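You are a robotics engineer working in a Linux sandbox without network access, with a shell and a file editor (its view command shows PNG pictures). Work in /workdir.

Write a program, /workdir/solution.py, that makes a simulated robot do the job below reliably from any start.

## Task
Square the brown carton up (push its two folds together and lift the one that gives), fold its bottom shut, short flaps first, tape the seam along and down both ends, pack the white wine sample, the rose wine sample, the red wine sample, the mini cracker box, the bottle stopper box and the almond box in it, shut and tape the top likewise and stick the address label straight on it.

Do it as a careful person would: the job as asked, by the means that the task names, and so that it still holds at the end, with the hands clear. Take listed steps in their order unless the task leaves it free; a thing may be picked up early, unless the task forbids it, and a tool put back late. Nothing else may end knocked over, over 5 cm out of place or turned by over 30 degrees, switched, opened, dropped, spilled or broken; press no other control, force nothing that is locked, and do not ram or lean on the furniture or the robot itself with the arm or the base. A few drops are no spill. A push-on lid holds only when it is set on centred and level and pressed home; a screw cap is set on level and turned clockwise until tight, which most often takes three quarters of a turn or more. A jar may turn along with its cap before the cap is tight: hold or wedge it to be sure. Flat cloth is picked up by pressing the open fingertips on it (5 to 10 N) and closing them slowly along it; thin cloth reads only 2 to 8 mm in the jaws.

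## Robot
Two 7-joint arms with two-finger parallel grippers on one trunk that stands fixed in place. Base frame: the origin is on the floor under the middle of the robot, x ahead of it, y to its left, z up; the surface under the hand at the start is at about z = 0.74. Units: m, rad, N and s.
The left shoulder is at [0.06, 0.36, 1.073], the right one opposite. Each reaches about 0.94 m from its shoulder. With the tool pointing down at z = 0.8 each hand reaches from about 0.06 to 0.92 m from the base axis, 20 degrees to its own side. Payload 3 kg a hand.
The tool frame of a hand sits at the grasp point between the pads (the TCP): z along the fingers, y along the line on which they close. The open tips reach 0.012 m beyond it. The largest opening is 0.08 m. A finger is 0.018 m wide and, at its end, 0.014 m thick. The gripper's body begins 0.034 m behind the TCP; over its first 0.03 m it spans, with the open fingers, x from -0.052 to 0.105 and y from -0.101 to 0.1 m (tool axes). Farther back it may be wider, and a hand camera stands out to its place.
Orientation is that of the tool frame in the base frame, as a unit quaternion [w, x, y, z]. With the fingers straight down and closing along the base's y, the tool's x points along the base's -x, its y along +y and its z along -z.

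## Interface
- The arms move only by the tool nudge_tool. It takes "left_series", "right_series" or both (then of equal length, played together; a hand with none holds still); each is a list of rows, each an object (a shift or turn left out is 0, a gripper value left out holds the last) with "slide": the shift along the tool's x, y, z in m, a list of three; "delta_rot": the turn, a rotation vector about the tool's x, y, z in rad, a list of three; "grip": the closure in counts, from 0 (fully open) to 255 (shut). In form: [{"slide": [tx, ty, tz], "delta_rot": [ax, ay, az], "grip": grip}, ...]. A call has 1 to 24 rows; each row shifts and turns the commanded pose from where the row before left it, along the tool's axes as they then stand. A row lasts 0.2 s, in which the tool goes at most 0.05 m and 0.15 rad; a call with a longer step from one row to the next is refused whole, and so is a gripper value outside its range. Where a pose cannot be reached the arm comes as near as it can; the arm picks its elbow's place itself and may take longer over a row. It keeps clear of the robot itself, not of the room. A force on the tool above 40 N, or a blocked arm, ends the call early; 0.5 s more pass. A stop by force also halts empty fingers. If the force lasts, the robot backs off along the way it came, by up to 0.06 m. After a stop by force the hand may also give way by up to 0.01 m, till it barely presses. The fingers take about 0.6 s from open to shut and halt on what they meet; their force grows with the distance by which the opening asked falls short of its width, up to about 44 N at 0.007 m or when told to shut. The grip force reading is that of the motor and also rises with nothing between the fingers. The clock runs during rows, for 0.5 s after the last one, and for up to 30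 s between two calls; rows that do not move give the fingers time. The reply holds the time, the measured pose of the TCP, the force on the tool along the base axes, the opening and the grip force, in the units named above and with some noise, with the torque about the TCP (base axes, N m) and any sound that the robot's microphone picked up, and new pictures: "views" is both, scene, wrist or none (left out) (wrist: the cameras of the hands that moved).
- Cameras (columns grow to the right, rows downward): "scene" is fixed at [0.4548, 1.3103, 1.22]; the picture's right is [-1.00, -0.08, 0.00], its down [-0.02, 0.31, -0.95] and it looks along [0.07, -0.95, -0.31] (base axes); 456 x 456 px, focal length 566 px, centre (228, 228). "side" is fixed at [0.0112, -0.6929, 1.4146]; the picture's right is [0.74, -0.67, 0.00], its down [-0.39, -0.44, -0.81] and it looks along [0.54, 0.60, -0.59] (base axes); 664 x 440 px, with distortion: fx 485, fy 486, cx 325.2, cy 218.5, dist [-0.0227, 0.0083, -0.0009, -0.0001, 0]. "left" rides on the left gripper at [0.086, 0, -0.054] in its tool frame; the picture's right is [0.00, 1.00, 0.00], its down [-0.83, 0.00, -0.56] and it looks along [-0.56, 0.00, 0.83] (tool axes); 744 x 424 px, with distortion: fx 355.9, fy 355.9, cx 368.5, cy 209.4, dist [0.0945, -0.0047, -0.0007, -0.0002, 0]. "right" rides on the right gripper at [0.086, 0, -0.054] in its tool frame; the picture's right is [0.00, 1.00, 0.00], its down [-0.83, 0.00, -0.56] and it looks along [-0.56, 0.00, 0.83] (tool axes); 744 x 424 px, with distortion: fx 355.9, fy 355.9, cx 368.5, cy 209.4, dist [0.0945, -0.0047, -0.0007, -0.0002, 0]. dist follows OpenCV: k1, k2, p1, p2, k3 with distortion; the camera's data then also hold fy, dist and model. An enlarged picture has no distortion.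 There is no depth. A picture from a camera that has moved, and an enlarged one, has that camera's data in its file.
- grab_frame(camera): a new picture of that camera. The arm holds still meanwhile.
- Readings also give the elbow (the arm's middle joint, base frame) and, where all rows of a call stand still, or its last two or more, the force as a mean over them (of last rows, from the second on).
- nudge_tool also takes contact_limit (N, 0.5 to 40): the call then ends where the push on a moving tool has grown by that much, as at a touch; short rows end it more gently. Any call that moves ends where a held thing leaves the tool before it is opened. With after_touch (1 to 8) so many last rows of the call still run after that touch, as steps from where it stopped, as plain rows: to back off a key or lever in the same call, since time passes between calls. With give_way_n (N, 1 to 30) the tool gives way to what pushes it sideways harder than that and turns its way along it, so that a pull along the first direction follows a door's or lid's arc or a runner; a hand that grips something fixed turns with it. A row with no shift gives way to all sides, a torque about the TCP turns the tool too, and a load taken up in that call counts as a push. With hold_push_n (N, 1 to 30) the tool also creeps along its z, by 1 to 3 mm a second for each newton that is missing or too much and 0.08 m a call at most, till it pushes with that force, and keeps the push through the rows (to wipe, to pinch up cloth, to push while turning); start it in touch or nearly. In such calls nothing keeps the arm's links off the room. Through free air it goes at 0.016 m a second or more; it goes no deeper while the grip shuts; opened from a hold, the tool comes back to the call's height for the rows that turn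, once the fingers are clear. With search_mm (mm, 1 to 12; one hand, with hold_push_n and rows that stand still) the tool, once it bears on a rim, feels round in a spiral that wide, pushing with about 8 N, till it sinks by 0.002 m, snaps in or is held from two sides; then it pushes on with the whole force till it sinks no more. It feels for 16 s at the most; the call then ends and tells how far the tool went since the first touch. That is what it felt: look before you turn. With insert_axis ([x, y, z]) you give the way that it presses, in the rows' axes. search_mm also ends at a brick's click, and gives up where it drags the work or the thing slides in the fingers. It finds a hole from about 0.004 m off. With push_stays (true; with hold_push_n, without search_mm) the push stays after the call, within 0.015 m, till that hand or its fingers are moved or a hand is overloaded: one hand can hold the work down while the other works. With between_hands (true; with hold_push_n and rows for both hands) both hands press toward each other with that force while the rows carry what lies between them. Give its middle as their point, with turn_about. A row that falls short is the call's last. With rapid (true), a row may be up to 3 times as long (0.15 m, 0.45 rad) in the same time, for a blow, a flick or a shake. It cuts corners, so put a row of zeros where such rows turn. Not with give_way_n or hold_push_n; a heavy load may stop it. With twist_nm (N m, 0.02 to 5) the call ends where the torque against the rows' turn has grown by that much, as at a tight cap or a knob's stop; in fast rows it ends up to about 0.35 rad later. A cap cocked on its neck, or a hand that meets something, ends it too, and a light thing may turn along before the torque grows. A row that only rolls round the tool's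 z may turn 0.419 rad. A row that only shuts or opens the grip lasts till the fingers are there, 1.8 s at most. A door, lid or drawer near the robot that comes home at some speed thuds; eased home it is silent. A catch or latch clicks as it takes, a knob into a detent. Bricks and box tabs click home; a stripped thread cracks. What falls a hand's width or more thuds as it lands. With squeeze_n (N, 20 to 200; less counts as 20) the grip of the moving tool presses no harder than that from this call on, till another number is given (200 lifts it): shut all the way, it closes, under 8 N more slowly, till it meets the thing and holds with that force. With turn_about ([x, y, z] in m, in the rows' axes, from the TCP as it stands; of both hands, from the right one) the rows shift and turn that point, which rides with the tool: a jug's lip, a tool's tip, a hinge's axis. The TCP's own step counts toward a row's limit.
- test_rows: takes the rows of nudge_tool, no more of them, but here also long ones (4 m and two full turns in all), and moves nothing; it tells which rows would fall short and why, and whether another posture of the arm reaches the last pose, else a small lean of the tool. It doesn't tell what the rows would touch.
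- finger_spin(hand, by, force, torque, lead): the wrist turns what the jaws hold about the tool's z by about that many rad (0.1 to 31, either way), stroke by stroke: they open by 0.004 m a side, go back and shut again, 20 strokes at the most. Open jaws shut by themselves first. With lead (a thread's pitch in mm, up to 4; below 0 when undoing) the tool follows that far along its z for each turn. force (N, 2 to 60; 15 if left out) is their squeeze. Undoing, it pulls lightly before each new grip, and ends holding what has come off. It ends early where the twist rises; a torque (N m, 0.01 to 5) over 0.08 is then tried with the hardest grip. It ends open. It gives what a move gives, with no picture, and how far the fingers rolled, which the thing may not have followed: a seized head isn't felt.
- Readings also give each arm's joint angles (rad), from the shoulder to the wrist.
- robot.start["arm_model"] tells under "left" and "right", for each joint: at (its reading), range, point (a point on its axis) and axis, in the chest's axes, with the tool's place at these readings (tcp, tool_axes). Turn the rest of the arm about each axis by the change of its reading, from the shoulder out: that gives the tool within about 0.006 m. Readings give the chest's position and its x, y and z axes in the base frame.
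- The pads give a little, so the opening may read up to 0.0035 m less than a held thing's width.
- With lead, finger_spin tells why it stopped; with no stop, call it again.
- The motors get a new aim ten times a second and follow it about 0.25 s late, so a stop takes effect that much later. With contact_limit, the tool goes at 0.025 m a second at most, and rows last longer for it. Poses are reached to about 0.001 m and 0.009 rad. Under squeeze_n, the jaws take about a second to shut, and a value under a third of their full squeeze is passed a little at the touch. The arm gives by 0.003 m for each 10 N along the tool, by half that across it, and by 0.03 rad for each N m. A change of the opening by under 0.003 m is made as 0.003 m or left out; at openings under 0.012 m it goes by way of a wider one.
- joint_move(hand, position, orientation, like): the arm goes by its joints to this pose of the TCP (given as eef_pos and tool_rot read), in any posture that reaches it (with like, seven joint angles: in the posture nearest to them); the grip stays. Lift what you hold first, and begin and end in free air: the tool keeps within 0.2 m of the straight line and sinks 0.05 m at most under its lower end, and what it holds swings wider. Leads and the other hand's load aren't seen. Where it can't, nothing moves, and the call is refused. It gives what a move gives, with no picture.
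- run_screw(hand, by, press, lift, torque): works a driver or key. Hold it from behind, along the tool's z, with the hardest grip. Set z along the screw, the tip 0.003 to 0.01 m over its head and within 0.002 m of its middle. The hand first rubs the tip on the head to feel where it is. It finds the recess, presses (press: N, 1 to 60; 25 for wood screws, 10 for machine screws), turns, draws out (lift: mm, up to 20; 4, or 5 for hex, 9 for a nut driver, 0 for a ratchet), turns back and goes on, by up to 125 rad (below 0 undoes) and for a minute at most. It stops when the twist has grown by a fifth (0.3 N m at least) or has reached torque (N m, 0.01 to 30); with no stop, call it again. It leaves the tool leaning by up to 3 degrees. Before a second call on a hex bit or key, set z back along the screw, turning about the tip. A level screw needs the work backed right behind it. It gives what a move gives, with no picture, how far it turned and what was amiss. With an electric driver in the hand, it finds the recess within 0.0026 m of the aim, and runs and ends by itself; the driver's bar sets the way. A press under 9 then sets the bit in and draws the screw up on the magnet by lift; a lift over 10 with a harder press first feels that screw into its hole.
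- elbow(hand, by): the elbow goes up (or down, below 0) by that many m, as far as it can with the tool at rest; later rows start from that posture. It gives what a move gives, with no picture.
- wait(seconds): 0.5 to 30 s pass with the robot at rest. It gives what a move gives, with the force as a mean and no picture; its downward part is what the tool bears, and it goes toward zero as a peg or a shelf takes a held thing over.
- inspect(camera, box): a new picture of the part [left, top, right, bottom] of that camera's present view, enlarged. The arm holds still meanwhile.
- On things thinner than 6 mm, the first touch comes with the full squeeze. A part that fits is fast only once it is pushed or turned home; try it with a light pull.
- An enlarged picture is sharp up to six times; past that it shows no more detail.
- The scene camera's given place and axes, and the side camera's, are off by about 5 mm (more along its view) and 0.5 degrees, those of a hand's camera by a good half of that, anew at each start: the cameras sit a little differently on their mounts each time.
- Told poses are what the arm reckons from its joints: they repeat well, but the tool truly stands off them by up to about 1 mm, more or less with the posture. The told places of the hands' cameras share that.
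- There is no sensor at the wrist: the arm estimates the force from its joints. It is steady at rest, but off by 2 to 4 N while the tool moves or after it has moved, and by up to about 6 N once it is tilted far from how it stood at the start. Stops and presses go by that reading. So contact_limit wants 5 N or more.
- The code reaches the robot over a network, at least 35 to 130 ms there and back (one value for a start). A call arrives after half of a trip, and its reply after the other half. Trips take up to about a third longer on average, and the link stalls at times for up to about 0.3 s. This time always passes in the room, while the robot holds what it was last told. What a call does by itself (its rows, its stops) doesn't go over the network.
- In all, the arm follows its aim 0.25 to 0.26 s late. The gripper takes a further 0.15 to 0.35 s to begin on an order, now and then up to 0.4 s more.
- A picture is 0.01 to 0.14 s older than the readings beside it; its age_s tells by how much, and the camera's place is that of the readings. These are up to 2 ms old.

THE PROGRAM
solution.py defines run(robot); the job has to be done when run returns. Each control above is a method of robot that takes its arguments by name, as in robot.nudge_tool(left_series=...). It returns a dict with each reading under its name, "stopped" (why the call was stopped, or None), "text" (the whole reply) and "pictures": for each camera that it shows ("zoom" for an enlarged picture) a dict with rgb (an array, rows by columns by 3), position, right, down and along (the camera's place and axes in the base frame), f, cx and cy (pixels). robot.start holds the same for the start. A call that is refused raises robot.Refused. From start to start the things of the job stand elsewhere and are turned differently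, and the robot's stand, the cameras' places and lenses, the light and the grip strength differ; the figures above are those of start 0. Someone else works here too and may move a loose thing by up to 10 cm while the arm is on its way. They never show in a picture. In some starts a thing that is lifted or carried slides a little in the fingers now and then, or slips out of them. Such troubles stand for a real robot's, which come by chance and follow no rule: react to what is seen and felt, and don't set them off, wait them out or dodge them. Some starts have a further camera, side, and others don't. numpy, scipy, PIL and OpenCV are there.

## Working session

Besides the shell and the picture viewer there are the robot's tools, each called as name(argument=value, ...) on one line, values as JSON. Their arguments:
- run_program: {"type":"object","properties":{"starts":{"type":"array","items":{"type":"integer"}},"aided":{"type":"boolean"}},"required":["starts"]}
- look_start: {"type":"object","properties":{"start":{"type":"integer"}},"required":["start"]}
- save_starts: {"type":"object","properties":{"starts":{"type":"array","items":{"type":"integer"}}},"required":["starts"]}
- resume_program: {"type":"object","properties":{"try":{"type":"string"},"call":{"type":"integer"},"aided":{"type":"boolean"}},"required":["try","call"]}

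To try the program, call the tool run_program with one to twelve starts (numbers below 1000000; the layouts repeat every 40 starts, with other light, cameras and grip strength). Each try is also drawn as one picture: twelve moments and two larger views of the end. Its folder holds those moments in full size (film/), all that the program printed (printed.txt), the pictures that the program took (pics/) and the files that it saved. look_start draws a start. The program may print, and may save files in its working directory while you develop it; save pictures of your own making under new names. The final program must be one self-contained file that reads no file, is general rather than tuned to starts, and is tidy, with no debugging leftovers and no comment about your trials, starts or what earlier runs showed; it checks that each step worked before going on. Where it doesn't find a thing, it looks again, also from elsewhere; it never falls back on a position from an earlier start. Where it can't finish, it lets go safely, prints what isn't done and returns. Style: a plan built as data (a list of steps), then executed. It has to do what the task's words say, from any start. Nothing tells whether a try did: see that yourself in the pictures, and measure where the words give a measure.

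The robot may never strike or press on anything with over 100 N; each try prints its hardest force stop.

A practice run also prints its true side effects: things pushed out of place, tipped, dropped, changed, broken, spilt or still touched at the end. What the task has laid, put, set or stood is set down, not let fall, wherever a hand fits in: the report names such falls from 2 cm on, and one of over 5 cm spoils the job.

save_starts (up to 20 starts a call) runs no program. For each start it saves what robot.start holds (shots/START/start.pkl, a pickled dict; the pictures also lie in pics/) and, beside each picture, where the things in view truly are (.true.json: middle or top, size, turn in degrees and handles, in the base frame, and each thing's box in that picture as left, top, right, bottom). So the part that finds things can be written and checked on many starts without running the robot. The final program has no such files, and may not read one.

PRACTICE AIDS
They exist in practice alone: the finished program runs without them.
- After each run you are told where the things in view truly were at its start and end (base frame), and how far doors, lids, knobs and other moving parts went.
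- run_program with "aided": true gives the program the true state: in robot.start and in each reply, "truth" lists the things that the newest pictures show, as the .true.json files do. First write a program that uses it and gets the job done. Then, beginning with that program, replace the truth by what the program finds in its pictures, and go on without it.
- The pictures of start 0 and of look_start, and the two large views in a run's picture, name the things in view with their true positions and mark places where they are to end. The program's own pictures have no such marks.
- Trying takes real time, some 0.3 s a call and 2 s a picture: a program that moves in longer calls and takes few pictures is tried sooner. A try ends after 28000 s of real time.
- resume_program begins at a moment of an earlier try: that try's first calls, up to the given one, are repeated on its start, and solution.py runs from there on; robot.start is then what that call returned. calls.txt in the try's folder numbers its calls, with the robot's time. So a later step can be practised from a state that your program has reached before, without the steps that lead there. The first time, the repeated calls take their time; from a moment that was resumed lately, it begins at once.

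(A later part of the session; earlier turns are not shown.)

```bash
cd /workdir && python3 tools/final.py && wc -l solution.py && ls
```

```text
undefined []
unused []
2442 lines; 0 over 120; longest 120
2441 solution.py
data
dev
pics
runs
shots
solution.py
src
start0
tools
view
```

```bash
cd /workdir && cp solution.py dev/final_119.py && cp -r src dev/src_run119
```

```text
(no output)
```

run_program(starts=[243,244,245,247,248,249,251,252,254,257,260,265], aided=false)

```text
start 243: the program ran to its end; ended at 1256 s after 638 calls; force stops 0; side effects: none; picture: runs/119_start243/film.png
truly, at the start (base frame, m): brown carton middle [0.574, 0.198, 0.742], turned -85.0 degrees; white wine sample middle [0.407, 0.44, 0.758], turned -103.0 degrees; brown carton inside top [0.529, 0.195, 0.828], turned -85.0 degrees; rose wine sample middle [0.774, 0.521, 0.758], turned 79.0 degrees; red wine sample middle [0.584, 0.409, 0.758], turned 122.0 degrees; mini cracker box middle [0.739, 0.39, 0.757], turned 109.0 degrees; bottle stopper box middle [0.624, 0.545, 0.756], turned -175.0 degrees; almond box middle [0.81, 0.28, 0.755], turned -96.0 degrees; address label middle [0.654, -0.342, 0.815], turned -85.0 degrees; brown carton back wall middle [0.588, 0.029, 0.752], turned to 178.0 degrees (shut 90.0, open 0.0); brown carton right wall middle [0.591, -0.006, 0.745], turned to 2.0 degrees (shut 90.0, open 0.0); brown carton back top flap middle [0.681, 0.037, 0.752], turned to 0.0 degrees (shut 90.0, open 0.0); brown carton back bottom flap middle [0.494, 0.021, 0.752], turned to 0.0 degrees (shut 90.0, open 0.0); brown carton right bottom flap middle [0.501, -0.013, 0.745], turned to -0.0 degrees (shut 90.0, open 0.0); red tape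 gun middle [0.625, -0.188, 0.769], turned 5.0 degrees; brown carton front top flap middle [0.667, 0.206, 0.742], turned to 0.0 degrees (shut 90.0, open 0.0)
truly, at the end (base frame, m): brown carton middle [0.524, 0.273, 0.792], turned 4.0 degrees; white wine sample middle [0.628, 0.174, 0.765], turned 95.0 degrees; brown carton inside top [0.531, 0.186, 0.748], turned 4.0 degrees; rose wine sample middle [0.433, 0.16, 0.765], turned -86.0 degrees; red wine sample middle [0.592, 0.173, 0.765], turned 95.0 degrees; mini cracker box middle [0.472, 0.163, 0.764], turned 94.0 degrees; bottle stopper box middle [0.533, 0.169, 0.759], turned 94.0 degrees; almond box middle [0.531, 0.169, 0.79], turned -86.0 degrees; address label middle [0.544, 0.145, 0.845], turned -84.0 degrees; brown carton front top flap middle [0.527, 0.23, 0.843], turned to 90.2 degrees (shut 90.0, open 0.0); brown carton left top flap middle [0.452, 0.18, 0.839], turned to 89.9 degrees (shut 90.0, open 0.0); brown carton right top flap middle [0.609, 0.192, 0.839], turned to 89.9 degrees (shut 90.0, open 0.0); brown carton left wall middle [0.409, 0.177, 0.792], turned to 89.9 degrees (shut 90.0, open 0.0); brown carton back top flap middle [0.534, 0.143, 0.843], turned to 90.2 degrees (shut 90.0, open 0.0)
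truly, parts that move: brown carton back wall turns from 90 (shut) to 0 (open) degrees: 178 at the start, 45 to 178 on the way, 90.1 at the end; brown carton right wall turns from 90 (shut) to 0 (open) degrees: 2 at the start, 2 to 135 on the way, 89.9 at the end; brown carton back top flap turns from 90 (shut) to 0 (open) degrees: 0 at the start, 0 to 90.3 on the way, 90.2 at the end; brown carton back bottom flap turns from 90 (shut) to 0 (open) degrees: 0 at the start, -2.8 to 90.3 on the way, 90 at the end; brown carton right bottom flap turns from 90 (shut) to 0 (open) degrees: -0 at the start, -0 to 118.3 on the way, 89.7 at the end; brown carton front top flap turns from 90 (shut) to 0 (open) degrees: 0 at the start, -1.5 to 90.3 on the way, 90.2 at the end; brown carton left top flap turns from 90 (shut) to 0 (open) degrees: 0 at the start, -1.4 to 119.4 on the way, 89.9 at the end; brown carton left wall turns from 90 (shut) to 0 (open) degrees: 2 at the start, 2 to 114.6 on the way, 89.9 at the end
tape the bottom: stopped in row 7 (right hand): the held thing left the tool; the commanded pose is now the measured one
pack the almond box: stopped in row 18 (left hand): the held thing left the tool; the commanded pose is now the measured one
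The parcel is packed, taped and labelled.

start 244: the program ran to its end; ended at 1015 s after 520 calls; force stops 0; side effects: none; picture: runs/119_start244/film.png
truly, at the start (base frame, m): brown carton middle [0.595, 0.039, 0.742], turned -55.0 degrees; white wine sample middle [0.492, 0.26, 0.758], turned -90.0 degrees; brown carton inside top [0.558, 0.013, 0.828], turned -55.0 degrees; rose wine sample middle [0.634, 0.429, 0.758], turned 115.0 degrees; red wine sample middle [0.823, 0.133, 0.758], turned 133.0 degrees; mini cracker box middle [0.46, 0.409, 0.757], turned -49.0 degrees; bottle stopper box middle [0.803, 0.298, 0.756], turned -101.0 degrees; almond box middle [0.631, 0.266, 0.755], turned 24.0 degrees; address label middle [0.767, -0.508, 0.815], turned -99.0 degrees; brown carton back bottom flap middle [0.616, -0.154, 0.752], turned to 0.0 degrees (shut 90.0, open 0.0); brown carton right bottom flap middle [0.639, -0.181, 0.745], turned to -0.0 degrees (shut 90.0, open 0.0); red tape gun middle [0.695, -0.323, 0.769], turned -5.0 degrees; brown carton back wall middle [0.693, -0.1, 0.752], turned to 178.0 degrees (shut 90.0, open 0.0); brown carton back top flap middle [0.769, -0.046, 0.752], turned to 0.0 degrees (shut 90.0, open 0.0); brown carton left top flap middle [0.648, 0.119, 0.749], turned to 0.0 degrees (shut 90.0, open 0.0); brown carton left wall middle [0.575, 0.068, 0.749], turned to 2.0 degrees (shut 90.0, open 0.0)
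truly, at the end (base frame, m): brown carton middle [0.567, 0.252, 0.792], turned 1.0 degrees; white wine sample middle [0.666, 0.147, 0.765], turned 91.0 degrees; brown carton inside top [0.569, 0.165, 0.748], turned 1.0 degrees; rose wine sample middle [0.471, 0.141, 0.765], turned 91.0 degrees; red wine sample middle [0.63, 0.146, 0.765], turned 91.0 degrees; mini cracker box middle [0.51, 0.144, 0.764], turned -89.0 degrees; bottle stopper box middle [0.571, 0.141, 0.759], turned 91.0 degrees; almond box middle [0.569, 0.145, 0.79], turned 91.0 degrees; address label middle [0.582, 0.122, 0.845], turned -88.0 degrees; brown carton front top flap middle [0.568, 0.209, 0.843], turned to 90.2 degrees (shut 90.0, open 0.0); brown carton left top flap middle [0.49, 0.163, 0.839], turned to 89.9 degrees (shut 90.0, open 0.0)
truly, parts that move: brown carton back bottom flap turns from 90 (shut) to 0 (open) degrees: 0 at the start, -2.9 to 90.2 on the way, 90 at the end; brown carton right bottom flap turns from 90 (shut) to 0 (open) degrees: -0 at the start, -0.1 to 119.7 on the way, 89.7 at the end; brown carton back wall turns from 90 (shut) to 0 (open) degrees: 178 at the start, 45 to 178 on the way, 90.2 at the end; brown carton back top flap turns from 90 (shut) to 0 (open) degrees: 0 at the start, 0 to 90.3 on the way, 90.2 at the end; brown carton left top flap turns from 90 (shut) to 0 (open) degrees: 0 at the start, -1.5 to 119.4 on the way, 89.9 at the end; brown carton left wall turns from 90 (shut) to 0 (open) degrees: 2 at the start, 2 to 114.8 on the way, 89.8 at the end; brown carton front bottom flap turns from 90 (shut) to 0 (open) degrees: 0 at the start, -1.5 to 90.3 on the way, 90 at the end; brown carton left bottom flap turns from 90 (shut) to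 0 (open) degrees: 0 at the start, 0 to 120.9 on the way, 89.7 at the end
The parcel is packed, taped and labelled.

start 245: the program ran to its end; ended at 1083 s after 522 calls; force stops 0; side effects: none; picture: runs/119_start245/film.png
truly, at the start (base frame, m): brown carton middle [0.606, 0.149, 0.742], turned -77.0 degrees; white wine sample middle [0.471, 0.411, 0.758], turned -72.0 degrees; brown carton inside top [0.563, 0.139, 0.828], turned -77.0 degrees; rose wine sample middle [0.709, 0.468, 0.758], turned -19.0 degrees; red wine sample middle [0.872, 0.068, 0.758], turned -150.0 degrees; mini cracker box middle [0.793, 0.328, 0.757], turned 31.0 degrees; bottle stopper box middle [0.814, 0.17, 0.756], turned -12.0 degrees; almond box middle [0.584, 0.495, 0.755], turned 56.0 degrees; address label middle [0.757, -0.42, 0.815], turned -95.0 degrees; brown carton back wall middle [0.643, -0.017, 0.752], turned to 178.0 degrees (shut 90.0, open 0.0); brown carton right wall middle [0.651, -0.051, 0.745], turned to 2.0 degrees (shut 90.0, open 0.0); brown carton back bottom flap middle [0.552, -0.037, 0.752], turned to 0.0 degrees (shut 90.0, open 0.0); brown carton right bottom flap middle [0.563, -0.071, 0.745], turned to -0.0 degrees (shut 90.0, open 0.0); brown carton back top flap middle [0.735, 0.003, 0.752], turned to 0.0 degrees (shut 90.0, open 0.0); brown carton left bottom flap middle [0.511, 0.164, 0.749], turned to 0.0 degrees (shut 90.0, open 0.0); red tape gun middle [0.756, -0.185, 0.769], turned 15.0 degrees
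truly, at the end (base frame, m): brown carton middle [0.568, 0.253, 0.792], turned -1.0 degrees; white wine sample middle [0.664, 0.144, 0.765], turned 90.0 degrees; brown carton inside top [0.567, 0.166, 0.748], turned -1.0 degrees; rose wine sample middle [0.469, 0.149, 0.765], turned -92.0 degrees; red wine sample middle [0.628, 0.147, 0.765], turned 90.0 degrees; mini cracker box middle [0.508, 0.149, 0.764], turned -92.0 degrees; bottle stopper box middle [0.57, 0.144, 0.759], turned 89.0 degrees; almond box middle [0.568, 0.148, 0.79], turned -92.0 degrees; address label middle [0.576, 0.121, 0.845], turned -90.0 degrees; brown carton front top flap middle [0.568, 0.21, 0.843], turned to 90.2 degrees (shut 90.0, open 0.0); brown carton left top flap middle [0.488, 0.168, 0.839], turned to 89.9 degrees (shut 90.0, open 0.0)
truly, parts that move: brown carton back wall turns from 90 (shut) to 0 (open) degrees: 178 at the start, 45 to 178 on the way, 90.1 at the end; brown carton right wall turns from 90 (shut) to 0 (open) degrees: 2 at the start, 2 to 135 on the way, 89.9 at the end; brown carton back bottom flap turns from 90 (shut) to 0 (open) degrees: 0 at the start, -2.8 to 90.3 on the way, 90 at the end; brown carton right bottom flap turns from 90 (shut) to 0 (open) degrees: -0 at the start, -0 to 119 on the way, 89.7 at the end; brown carton back top flap turns from 90 (shut) to 0 (open) degrees: 0 at the start, 0 to 90.3 on the way, 90.2 at the end; brown carton left bottom flap turns from 90 (shut) to 0 (open) degrees: 0 at the start, 0 to 122.7 on the way, 89.7 at the end; brown carton front bottom flap turns from 90 (shut) to 0 (open) degrees: 0 at the start, -1.5 to 90.3 on the way, 90 at the end; brown carton left wall turns from 90 (shut) to 0 (open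) degrees: 2 at the start, 2 to 113.8 on the way, 89.9 at the end
The parcel is packed, taped and labelled.

start 247: the program ran to its end; ended at 1171 s after 578 calls; force stops 0; side effects: none; picture: runs/119_start247/film.png
truly, at the start (base frame, m): brown carton middle [0.593, 0.025, 0.742], turned -100.0 degrees; white wine sample middle [0.623, 0.329, 0.758], turned -35.0 degrees; brown carton inside top [0.549, 0.032, 0.828], turned -100.0 degrees; rose wine sample middle [0.821, -0.024, 0.758], turned 86.0 degrees; red wine sample middle [0.719, 0.226, 0.758], turned 1.0 degrees; mini cracker box middle [0.539, 0.413, 0.757], turned 88.0 degrees; bottle stopper box middle [0.423, 0.128, 0.756], turned 70.0 degrees; almond box middle [0.734, 0.352, 0.755], turned 167.0 degrees; address label middle [0.539, -0.576, 0.815], turned -90.0 degrees; brown carton back top flap middle [0.655, -0.159, 0.752], turned to 0.0 degrees (shut 90.0, open 0.0); brown carton right top flap middle [0.645, -0.193, 0.745], turned to -0.0 degrees (shut 90.0, open 0.0); brown carton back wall middle [0.563, -0.143, 0.752], turned to 178.0 degrees (shut 90.0, open 0.0); brown carton right wall middle [0.557, -0.177, 0.745], turned to 2.0 degrees (shut 90.0, open 0.0); brown carton front top flap middle [0.686, 0.008, 0.742], turned to 0.0 degrees (shut 90.0, open 0.0); brown carton left top flap middle [0.688, 0.043, 0.749], turned to 0.0 degrees (shut 90.0, open 0.0); brown carton back bottom flap middle [0.471, -0.126, 0.752], turned to 0.0 degrees (shut 90.0, open 0.0)
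truly, at the end (base frame, m): brown carton middle [0.568, 0.25, 0.792], turned 1.0 degrees; white wine sample middle [0.663, 0.144, 0.765], turned 91.0 degrees; brown carton inside top [0.569, 0.163, 0.748], turned 1.0 degrees; rose wine sample middle [0.47, 0.143, 0.765], turned 91.0 degrees; red wine sample middle [0.628, 0.145, 0.765], turned -89.0 degrees; mini cracker box middle [0.509, 0.144, 0.764], turned -89.0 degrees; bottle stopper box middle [0.571, 0.144, 0.759], turned 91.0 degrees; almond box middle [0.569, 0.143, 0.79], turned 91.0 degrees; address label middle [0.581, 0.12, 0.845], turned -89.0 degrees; label feeder middle [0.565, -0.576, 0.777], turned -90.0 degrees; red tape gun middle [0.571, -0.406, 0.769], turned -3.0 degrees; brown carton front top flap middle [0.568, 0.207, 0.843], turned to 90.2 degrees (shut 90.0, open 0.0); brown carton left top flap middle [0.491, 0.162, 0.839], turned to 89.9 degrees (shut 90.0, open 0.0)
truly, parts that move: brown carton back top flap turns from 90 (shut) to 0 (open) degrees: 0 at the start, 0 to 90.3 on the way, 90.2 at the end; brown carton right top flap turns from 90 (shut) to 0 (open) degrees: -0 at the start, -0 to 120.5 on the way, 89.9 at the end; brown carton back wall turns from 90 (shut) to 0 (open) degrees: 178 at the start, 45 to 178 on the way, 90.2 at the end; brown carton right wall turns from 90 (shut) to 0 (open) degrees: 2 at the start, 2 to 135 on the way, 89.8 at the end; brown carton front top flap turns from 90 (shut) to 0 (open) degrees: 0 at the start, -1.2 to 90.3 on the way, 90.2 at the end; brown carton left top flap turns from 90 (shut) to 0 (open) degrees: 0 at the start, -1.5 to 120.7 on the way, 89.9 at the end; brown carton back bottom flap turns from 90 (shut) to 0 (open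) degrees: 0 at the start, -2.8 to 90.3 on the way, 90 at the end; brown carton right bottom flap turns from 90 (shut) to 0 (open) degrees: -0 at the start, -0 to 120.2 on the way, 89.7 at the end
The parcel is packed, taped and labelled.

start 248: the program ran to its end; ended at 1058 s after 516 calls; force stops 0; side effects: none; picture: runs/119_start248/film.png
truly, at the start (base frame, m): brown carton middle [0.523, 0.191, 0.742], turned -55.0 degrees; white wine sample middle [0.365, 0.31, 0.758], turned 90.0 degrees; brown carton inside top [0.487, 0.165, 0.828], turned -55.0 degrees; rose wine sample middle [0.336, 0.483, 0.758], turned 66.0 degrees; red wine sample middle [0.486, 0.579, 0.758], turned -79.0 degrees; mini cracker box middle [0.472, 0.442, 0.757], turned 86.0 degrees; bottle stopper box middle [0.749, 0.255, 0.756], turned -120.0 degrees; almond box middle [0.67, 0.506, 0.755], turned -95.0 degrees; address label middle [0.537, -0.383, 0.815], turned -62.0 degrees; brown carton back bottom flap middle [0.544, -0.003, 0.752], turned to 0.0 degrees (shut 90.0, open 0.0); brown carton right bottom flap middle [0.567, -0.029, 0.745], turned to -0.0 degrees (shut 90.0, open 0.0); brown carton back wall middle [0.621, 0.051, 0.752], turned to 178.0 degrees (shut 90.0, open 0.0); red tape gun middle [0.674, -0.146, 0.769], turned 0.0 degrees; brown carton front bottom flap middle [0.446, 0.137, 0.742], turned to 0.0 degrees (shut 90.0, open 0.0); brown carton back top flap middle [0.697, 0.105, 0.752], turned to 0.0 degrees (shut 90.0, open 0.0); brown carton left bottom flap middle [0.429, 0.168, 0.749], turned to 0.0 degrees (shut 90.0, open 0.0)
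truly, at the end (base frame, m): brown carton middle [0.546, 0.257, 0.792], turned 1.0 degrees; white wine sample middle [0.644, 0.153, 0.765], turned -88.0 degrees; brown carton inside top [0.548, 0.171, 0.748], turned 1.0 degrees; rose wine sample middle [0.45, 0.149, 0.765], turned -88.0 degrees; red wine sample middle [0.608, 0.154, 0.765], turned 92.0 degrees; mini cracker box middle [0.489, 0.15, 0.764], turned -88.0 degrees; bottle stopper box middle [0.55, 0.153, 0.759], turned 91.0 degrees; almond box middle [0.548, 0.152, 0.79], turned 91.0 degrees; address label middle [0.558, 0.13, 0.845], turned -89.0 degrees; label feeder middle [0.56, -0.37, 0.777], turned -62.0 degrees; brown carton front top flap middle [0.547, 0.214, 0.843], turned to 90.2 degrees (shut 90.0, open 0.0); brown carton left top flap middle [0.47, 0.169, 0.839], turned to 89.9 degrees (shut 90.0, open 0.0)
truly, parts that move: brown carton back bottom flap turns from 90 (shut) to 0 (open) degrees: 0 at the start, -2.7 to 90.3 on the way, 90 at the end; brown carton right bottom flap turns from 90 (shut) to 0 (open) degrees: -0 at the start, -0.1 to 118.6 on the way, 89.7 at the end; brown carton back wall turns from 90 (shut) to 0 (open) degrees: 178 at the start, 45.1 to 178 on the way, 90.1 at the end; brown carton front bottom flap turns from 90 (shut) to 0 (open) degrees: 0 at the start, -1.4 to 90.3 on the way, 90 at the end; brown carton back top flap turns from 90 (shut) to 0 (open) degrees: 0 at the start, -0.1 to 90.3 on the way, 90.2 at the end; brown carton left bottom flap turns from 90 (shut) to 0 (open) degrees: 0 at the start, 0 to 120.4 on the way, 89.7 at the end; brown carton left top flap turns from 90 (shut) to 0 (open) degrees: 0 at the start, -1.5 to 119.9 on the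 way, 89.9 at the end; brown carton front top flap turns from 90 (shut) to 0 (open) degrees: 0 at the start, -2 to 90.3 on the way, 90.2 at the end
The parcel is packed, taped and labelled.

start 249: the program ran to its end; ended at 1042 s after 529 calls; force stops 0; side effects: none; picture: runs/119_start249/film.png
truly, at the start (base frame, m): brown carton middle [0.528, 0.136, 0.742], turned 7.0 degrees; white wine sample middle [0.4, 0.369, 0.758], turned -16.0 degrees; brown carton inside top [0.534, 0.091, 0.828], turned 7.0 degrees; rose wine sample middle [0.321, 0.309, 0.758], turned -77.0 degrees; red wine sample middle [0.682, 0.426, 0.758], turned 26.0 degrees; mini cracker box middle [0.432, 0.499, 0.757], turned 139.0 degrees; bottle stopper box middle [0.525, 0.414, 0.756], turned -51.0 degrees; almond box middle [0.625, 0.523, 0.755], turned -81.0 degrees; address label middle [0.758, -0.316, 0.815], turned -82.0 degrees; brown carton left bottom flap middle [0.504, 0.042, 0.749], turned to 0.0 degrees (shut 90.0, open 0.0); brown carton left top flap middle [0.483, 0.221, 0.749], turned to 0.0 degrees (shut 90.0, open 0.0); brown carton left wall middle [0.494, 0.131, 0.749], turned to 2.0 degrees (shut 90.0, open 0.0); brown carton front bottom flap middle [0.54, 0.043, 0.742], turned to 0.0 degrees (shut 90.0, open 0.0); brown carton front top flap middle [0.517, 0.229, 0.742], turned to 0.0 degrees (shut 90.0, open 0.0); brown carton back bottom flap middle [0.708, 0.063, 0.752], turned to 0.0 degrees (shut 90.0, open 0.0); brown carton back wall middle [0.697, 0.156, 0.752], turned to 178.0 degrees (shut 90.0, open 0.0)
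truly, at the end (base frame, m): brown carton middle [0.55, 0.271, 0.792], turned 1.0 degrees; white wine sample middle [0.647, 0.166, 0.765], turned -89.0 degrees; brown carton inside top [0.551, 0.184, 0.748], turned 1.0 degrees; rose wine sample middle [0.452, 0.163, 0.765], turned -90.0 degrees; red wine sample middle [0.611, 0.167, 0.765], turned -89.0 degrees; mini cracker box middle [0.491, 0.165, 0.764], turned 90.0 degrees; bottle stopper box middle [0.554, 0.165, 0.759], turned -89.0 degrees; almond box middle [0.552, 0.165, 0.79], turned 91.0 degrees; address label middle [0.561, 0.141, 0.845], turned -88.0 degrees; brown carton front top flap middle [0.551, 0.228, 0.843], turned to 90.2 degrees (shut 90.0, open 0.0); brown carton left top flap middle [0.472, 0.183, 0.839], turned to 89.9 degrees (shut 90.0, open 0.0); brown carton left wall middle [0.429, 0.183, 0.792], turned to 89.9 degrees (shut 90.0, open 0.0)
truly, parts that move: brown carton left bottom flap turns from 90 (shut) to 0 (open) degrees: 0 at the start, 0 to 120.3 on the way, 89.7 at the end; brown carton left top flap turns from 90 (shut) to 0 (open) degrees: 0 at the start, -1.5 to 119.9 on the way, 89.9 at the end; brown carton left wall turns from 90 (shut) to 0 (open) degrees: 2 at the start, 2 to 113 on the way, 89.9 at the end; brown carton front bottom flap turns from 90 (shut) to 0 (open) degrees: 0 at the start, -1.5 to 90.3 on the way, 90 at the end; brown carton front top flap turns from 90 (shut) to 0 (open) degrees: 0 at the start, -1.4 to 90.3 on the way, 90.2 at the end; brown carton back bottom flap turns from 90 (shut) to 0 (open) degrees: 0 at the start, -2.8 to 90.3 on the way, 90 at the end; brown carton back wall turns from 90 (shut) to 0 (open) degrees: 178 at the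 start, 45 to 178 on the way, 90.1 at the end; brown carton back top flap turns from 90 (shut) to 0 (open) degrees: 0 at the start, -0.2 to 90.3 on the way, 90.2 at the end
The parcel is packed, taped and labelled.

start 251: the program ran to its end; ended at 1185 s after 571 calls; force stops 0; side effects: none; picture: runs/119_start251/film.png
truly, at the start (base frame, m): brown carton middle [0.68, 0.092, 0.742], turned -111.0 degrees; white wine sample middle [0.463, 0.151, 0.758], turned -158.0 degrees; brown carton inside top [0.639, 0.108, 0.828], turned -111.0 degrees; rose wine sample middle [0.464, 0.298, 0.758], turned -112.0 degrees; red wine sample middle [0.756, 0.307, 0.758], turned 147.0 degrees; mini cracker box middle [0.665, 0.452, 0.757], turned 59.0 degrees; bottle stopper box middle [0.589, 0.305, 0.756], turned -42.0 degrees; almond box middle [0.491, 0.49, 0.755], turned 89.0 degrees; address label middle [0.658, -0.504, 0.815], turned -89.0 degrees; brown carton back bottom flap middle [0.531, -0.032, 0.752], turned to 0.0 degrees (shut 90.0, open 0.0); brown carton right bottom flap middle [0.522, -0.066, 0.745], turned to -0.0 degrees (shut 90.0, open 0.0); brown carton back wall middle [0.618, -0.066, 0.752], turned to 178.0 degrees (shut 90.0, open 0.0); brown carton right wall middle [0.605, -0.099, 0.745], turned to 2.0 degrees (shut 90.0, open 0.0); brown carton front bottom flap middle [0.593, 0.126, 0.742], turned to 0.0 degrees (shut 90.0, open 0.0); brown carton back top flap middle [0.706, -0.1, 0.752], turned to 0.0 degrees (shut 90.0, open 0.0); brown carton right top flap middle [0.689, -0.132, 0.745], turned to -0.0 degrees (shut 90.0, open 0.0)
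truly, at the end (base frame, m): brown carton middle [0.551, 0.256, 0.792], turned 1.0 degrees; white wine sample middle [0.65, 0.15, 0.765], turned 91.0 degrees; brown carton inside top [0.552, 0.169, 0.748], turned 1.0 degrees; rose wine sample middle [0.454, 0.148, 0.765], turned 91.0 degrees; red wine sample middle [0.614, 0.151, 0.765], turned 91.0 degrees; bottle stopper box middle [0.554, 0.149, 0.759], turned -89.0 degrees; almond box middle [0.553, 0.15, 0.79], turned -89.0 degrees; address label middle [0.563, 0.125, 0.845], turned -88.0 degrees; brown carton front top flap middle [0.552, 0.212, 0.843], turned to 90.1 degrees (shut 90.0, open 0.0); brown carton left top flap middle [0.474, 0.168, 0.839], turned to 89.9 degrees (shut 90.0, open 0.0)
truly, parts that move: brown carton back bottom flap turns from 90 (shut) to 0 (open) degrees: 0 at the start, -2.9 to 90.3 on the way, 90 at the end; brown carton right bottom flap turns from 90 (shut) to 0 (open) degrees: -0 at the start, -0 to 118.7 on the way, 89.7 at the end; brown carton back wall turns from 90 (shut) to 0 (open) degrees: 178 at the start, 45 to 178 on the way, 90.1 at the end; brown carton right wall turns from 90 (shut) to 0 (open) degrees: 2 at the start, 2 to 135 on the way, 89.9 at the end; brown carton front bottom flap turns from 90 (shut) to 0 (open) degrees: 0 at the start, -1.5 to 90.3 on the way, 90 at the end; brown carton back top flap turns from 90 (shut) to 0 (open) degrees: 0 at the start, 0 to 90.3 on the way, 90.2 at the end; brown carton right top flap turns from 90 (shut) to 0 (open) degrees: -0 at the start, -0 to 119.8 on the way, 89.9 at the end; brown carton left bottom flap turns from 90 (shut) to 0 (open) degrees: 0 at the start, 0 to 121.1 on the way, 89.7 at the end
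The parcel is packed, taped and labelled.

start 252: the program ran to its end; ended at 1135 s after 580 calls; force stops 0; side effects: none; picture: runs/119_start252/film.png
truly, at the start (base frame, m): brown carton middle [0.576, -0.108, 0.742], turned 36.0 degrees; white wine sample middle [0.45, 0.222, 0.758], turned 32.0 degrees; brown carton inside top [0.602, -0.144, 0.828], turned 36.0 degrees; rose wine sample middle [0.638, 0.168, 0.758], turned 15.0 degrees; red wine sample middle [0.487, 0.447, 0.758], turned -178.0 degrees; mini cracker box middle [0.471, 0.326, 0.757], turned 137.0 degrees; bottle stopper box middle [0.475, 0.136, 0.756], turned -169.0 degrees; almond box middle [0.582, 0.255, 0.755], turned -163.0 degrees; address label middle [0.599, -0.545, 0.815], turned -54.0 degrees; brown carton left bottom flap middle [0.6, -0.201, 0.749], turned to 0.0 degrees (shut 90.0, open 0.0); brown carton front bottom flap middle [0.631, -0.184, 0.742], turned to 0.0 degrees (shut 90.0, open 0.0); brown carton left wall middle [0.547, -0.129, 0.749], turned to 2.0 degrees (shut 90.0, open 0.0); red tape gun middle [0.619, -0.336, 0.769], turned -11.0 degrees; brown carton back top flap middle [0.658, 0.068, 0.752], turned to 0.0 degrees (shut 90.0, open 0.0); brown carton right top flap middle [0.688, 0.086, 0.745], turned to -0.0 degrees (shut 90.0, open 0.0); brown carton left top flap middle [0.494, -0.056, 0.749], turned to 0.0 degrees (shut 90.0, open 0.0)
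truly, at the end (base frame, m): brown carton middle [0.522, 0.258, 0.792], turned 0.0 degrees; white wine sample middle [0.619, 0.15, 0.765], turned -90.0 degrees; brown carton inside top [0.521, 0.171, 0.748], turned 0.0 degrees; rose wine sample middle [0.423, 0.151, 0.765], turned -90.0 degrees; red wine sample middle [0.583, 0.152, 0.765], turned 90.0 degrees; mini cracker box middle [0.462, 0.153, 0.764], turned 90.0 degrees; bottle stopper box middle [0.524, 0.151, 0.759], turned -90.0 degrees; almond box middle [0.522, 0.153, 0.79], turned 90.0 degrees; address label middle [0.532, 0.127, 0.845], turned -91.0 degrees; brown carton front top flap middle [0.522, 0.215, 0.843], turned to 90.2 degrees (shut 90.0, open 0.0); brown carton left top flap middle [0.443, 0.171, 0.839], turned to 89.9 degrees (shut 90.0, open 0.0); label feeder middle [0.62, -0.53, 0.777], turned -54.0 degrees; red tape gun middle [0.619, -0.336, 0.769], turned -11.0 degrees
truly, parts that move: brown carton left bottom flap turns from 90 (shut) to 0 (open) degrees: 0 at the start, 0 to 120.7 on the way, 89.7 at the end; brown carton front bottom flap turns from 90 (shut) to 0 (open) degrees: 0 at the start, -1.5 to 90.3 on the way, 90 at the end; brown carton left wall turns from 90 (shut) to 0 (open) degrees: 2 at the start, 2 to 113.3 on the way, 89.8 at the end; brown carton back top flap turns from 90 (shut) to 0 (open) degrees: 0 at the start, -0.1 to 90.3 on the way, 90.2 at the end; brown carton right top flap turns from 90 (shut) to 0 (open) degrees: -0 at the start, -0.2 to 122 on the way, 89.9 at the end; brown carton left top flap turns from 90 (shut) to 0 (open) degrees: 0 at the start, 0 to 119.4 on the way, 89.9 at the end; brown carton front top flap turns from 90 (shut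) to 0 (open) degrees: 0 at the start, -1.5 to 90.3 on the way, 90.2 at the end; brown carton back bottom flap turns from 90 (shut) to 0 (open) degrees: 0 at the start, -2.9 to 90.3 on the way, 90 at the end
The parcel is packed, taped and labelled.

start 254: the program ran to its end; ended at 1041 s after 521 calls; force stops 0; side effects: none; picture: runs/119_start254/film.png
truly, at the start (base frame, m): brown carton middle [0.612, 0.277, 0.742], turned 4.0 degrees; white wine sample middle [0.696, 0.67, 0.758], turned -122.0 degrees; brown carton inside top [0.615, 0.233, 0.828], turned 4.0 degrees; rose wine sample middle [0.512, 0.684, 0.758], turned 1.0 degrees; red wine sample middle [0.778, 0.524, 0.758], turned 143.0 degrees; mini cracker box middle [0.621, 0.503, 0.757], turned -152.0 degrees; bottle stopper box middle [0.572, 0.609, 0.756], turned 177.0 degrees; almond box middle [0.472, 0.48, 0.755], turned -46.0 degrees; address label middle [0.723, -0.249, 0.815], turned -77.0 degrees; brown carton left bottom flap middle [0.583, 0.185, 0.749], turned to 0.0 degrees (shut 90.0, open 0.0); brown carton left top flap middle [0.57, 0.364, 0.749], turned to 0.0 degrees (shut 90.0, open 0.0); brown carton front bottom flap middle [0.618, 0.183, 0.742], turned to 0.0 degrees (shut 90.0, open 0.0); brown carton left wall middle [0.577, 0.275, 0.749], turned to 2.0 degrees (shut 90.0, open 0.0); brown carton front top flap middle [0.605, 0.371, 0.742], turned to 0.0 degrees (shut 90.0, open 0.0); red tape gun middle [0.719, -0.028, 0.769], turned -7.0 degrees; brown carton back bottom flap middle [0.788, 0.196, 0.752], turned to 0.0 degrees (shut 90.0, open 0.0)
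truly, at the end (base frame, m): brown carton middle [0.588, 0.269, 0.792], turned -5.0 degrees; white wine sample middle [0.676, 0.156, 0.765], turned 85.0 degrees; brown carton inside top [0.58, 0.183, 0.748], turned -5.0 degrees; rose wine sample middle [0.482, 0.173, 0.765], turned -95.0 degrees; red wine sample middle [0.64, 0.16, 0.765], turned 85.0 degrees; mini cracker box middle [0.521, 0.17, 0.764], turned 85.0 degrees; bottle stopper box middle [0.582, 0.164, 0.759], turned 85.0 degrees; almond box middle [0.579, 0.165, 0.79], turned -95.0 degrees; address label middle [0.584, 0.141, 0.845], turned -94.0 degrees; brown carton front top flap middle [0.584, 0.226, 0.843], turned to 90.1 degrees (shut 90.0, open 0.0); brown carton left top flap middle [0.502, 0.19, 0.839], turned to 89.8 degrees (shut 90.0, open 0.0); brown carton left wall middle [0.459, 0.193, 0.792], turned to 89.6 degrees (shut 90.0, open 0.0)
truly, parts that move: brown carton left bottom flap turns from 90 (shut) to 0 (open) degrees: 0 at the start, 0 to 121.7 on the way, 89.7 at the end; brown carton left top flap turns from 90 (shut) to 0 (open) degrees: 0 at the start, 0 to 118.6 on the way, 89.8 at the end; brown carton front bottom flap turns from 90 (shut) to 0 (open) degrees: 0 at the start, -1.5 to 90.3 on the way, 90 at the end; brown carton left wall turns from 90 (shut) to 0 (open) degrees: 2 at the start, 2 to 113 on the way, 89.6 at the end; brown carton front top flap turns from 90 (shut) to 0 (open) degrees: 0 at the start, -1.1 to 90.3 on the way, 90.1 at the end; brown carton back bottom flap turns from 90 (shut) to 0 (open) degrees: 0 at the start, -2.8 to 90.3 on the way, 90 at the end; brown carton back top flap turns from 90 (shut) to 0 (open) degrees: 0 at the start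, 0 to 90.2 on the way, 90.1 at the end; brown carton right top flap turns from 90 (shut) to 0 (open) degrees: -0 at the start, -0 to 120.7 on the way, 89.8 at the end
The parcel is packed, taped and labelled.

start 257: the program ran to its end; ended at 1181 s after 625 calls; force stops 0; side effects: none; picture: runs/119_start257/film.png
truly, at the start (base frame, m): brown carton middle [0.586, 0.125, 0.742], turned -85.0 degrees; white wine sample middle [0.475, 0.311, 0.758], turned 8.0 degrees; brown carton inside top [0.541, 0.121, 0.828], turned -85.0 degrees; rose wine sample middle [0.778, 0.335, 0.758], turned 144.0 degrees; red wine sample middle [0.786, 0.188, 0.758], turned 31.0 degrees; mini cracker box middle [0.574, 0.312, 0.757], turned 73.0 degrees; bottle stopper box middle [0.674, 0.443, 0.756], turned 146.0 degrees; almond box middle [0.558, 0.471, 0.755], turned 27.0 degrees; address label middle [0.667, -0.416, 0.815], turned -85.0 degrees; brown carton right wall middle [0.603, -0.08, 0.745], turned to 2.0 degrees (shut 90.0, open 0.0); brown carton back wall middle [0.6, -0.045, 0.752], turned to 178.0 degrees (shut 90.0, open 0.0); red tape gun middle [0.637, -0.262, 0.769], turned 5.0 degrees; brown carton right top flap middle [0.693, -0.072, 0.745], turned to -0.0 degrees (shut 90.0, open 0.0); brown carton back top flap middle [0.693, -0.037, 0.752], turned to 0.0 degrees (shut 90.0, open 0.0); brown carton right bottom flap middle [0.513, -0.087, 0.745], turned to -0.0 degrees (shut 90.0, open 0.0); brown carton back bottom flap middle [0.506, -0.053, 0.752], turned to 0.0 degrees (shut 90.0, open 0.0)
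truly, at the end (base frame, m): brown carton middle [0.521, 0.27, 0.792], turned 5.0 degrees; white wine sample middle [0.627, 0.171, 0.765], turned -85.0 degrees; brown carton inside top [0.529, 0.183, 0.748], turned 5.0 degrees; rose wine sample middle [0.432, 0.154, 0.765], turned 95.0 degrees; red wine sample middle [0.591, 0.168, 0.765], turned -85.0 degrees; mini cracker box middle [0.471, 0.16, 0.764], turned -85.0 degrees; bottle stopper box middle [0.533, 0.163, 0.759], turned 95.0 degrees; almond box middle [0.531, 0.163, 0.79], turned -85.0 degrees; address label middle [0.543, 0.143, 0.845], turned -83.0 degrees; brown carton front top flap middle [0.525, 0.227, 0.843], turned to 90.2 degrees (shut 90.0, open 0.0); brown carton left top flap middle [0.45, 0.176, 0.839], turned to 89.9 degrees (shut 90.0, open 0.0); brown carton right top flap middle [0.607, 0.19, 0.839], turned to 89.9 degrees (shut 90.0, open 0.0)
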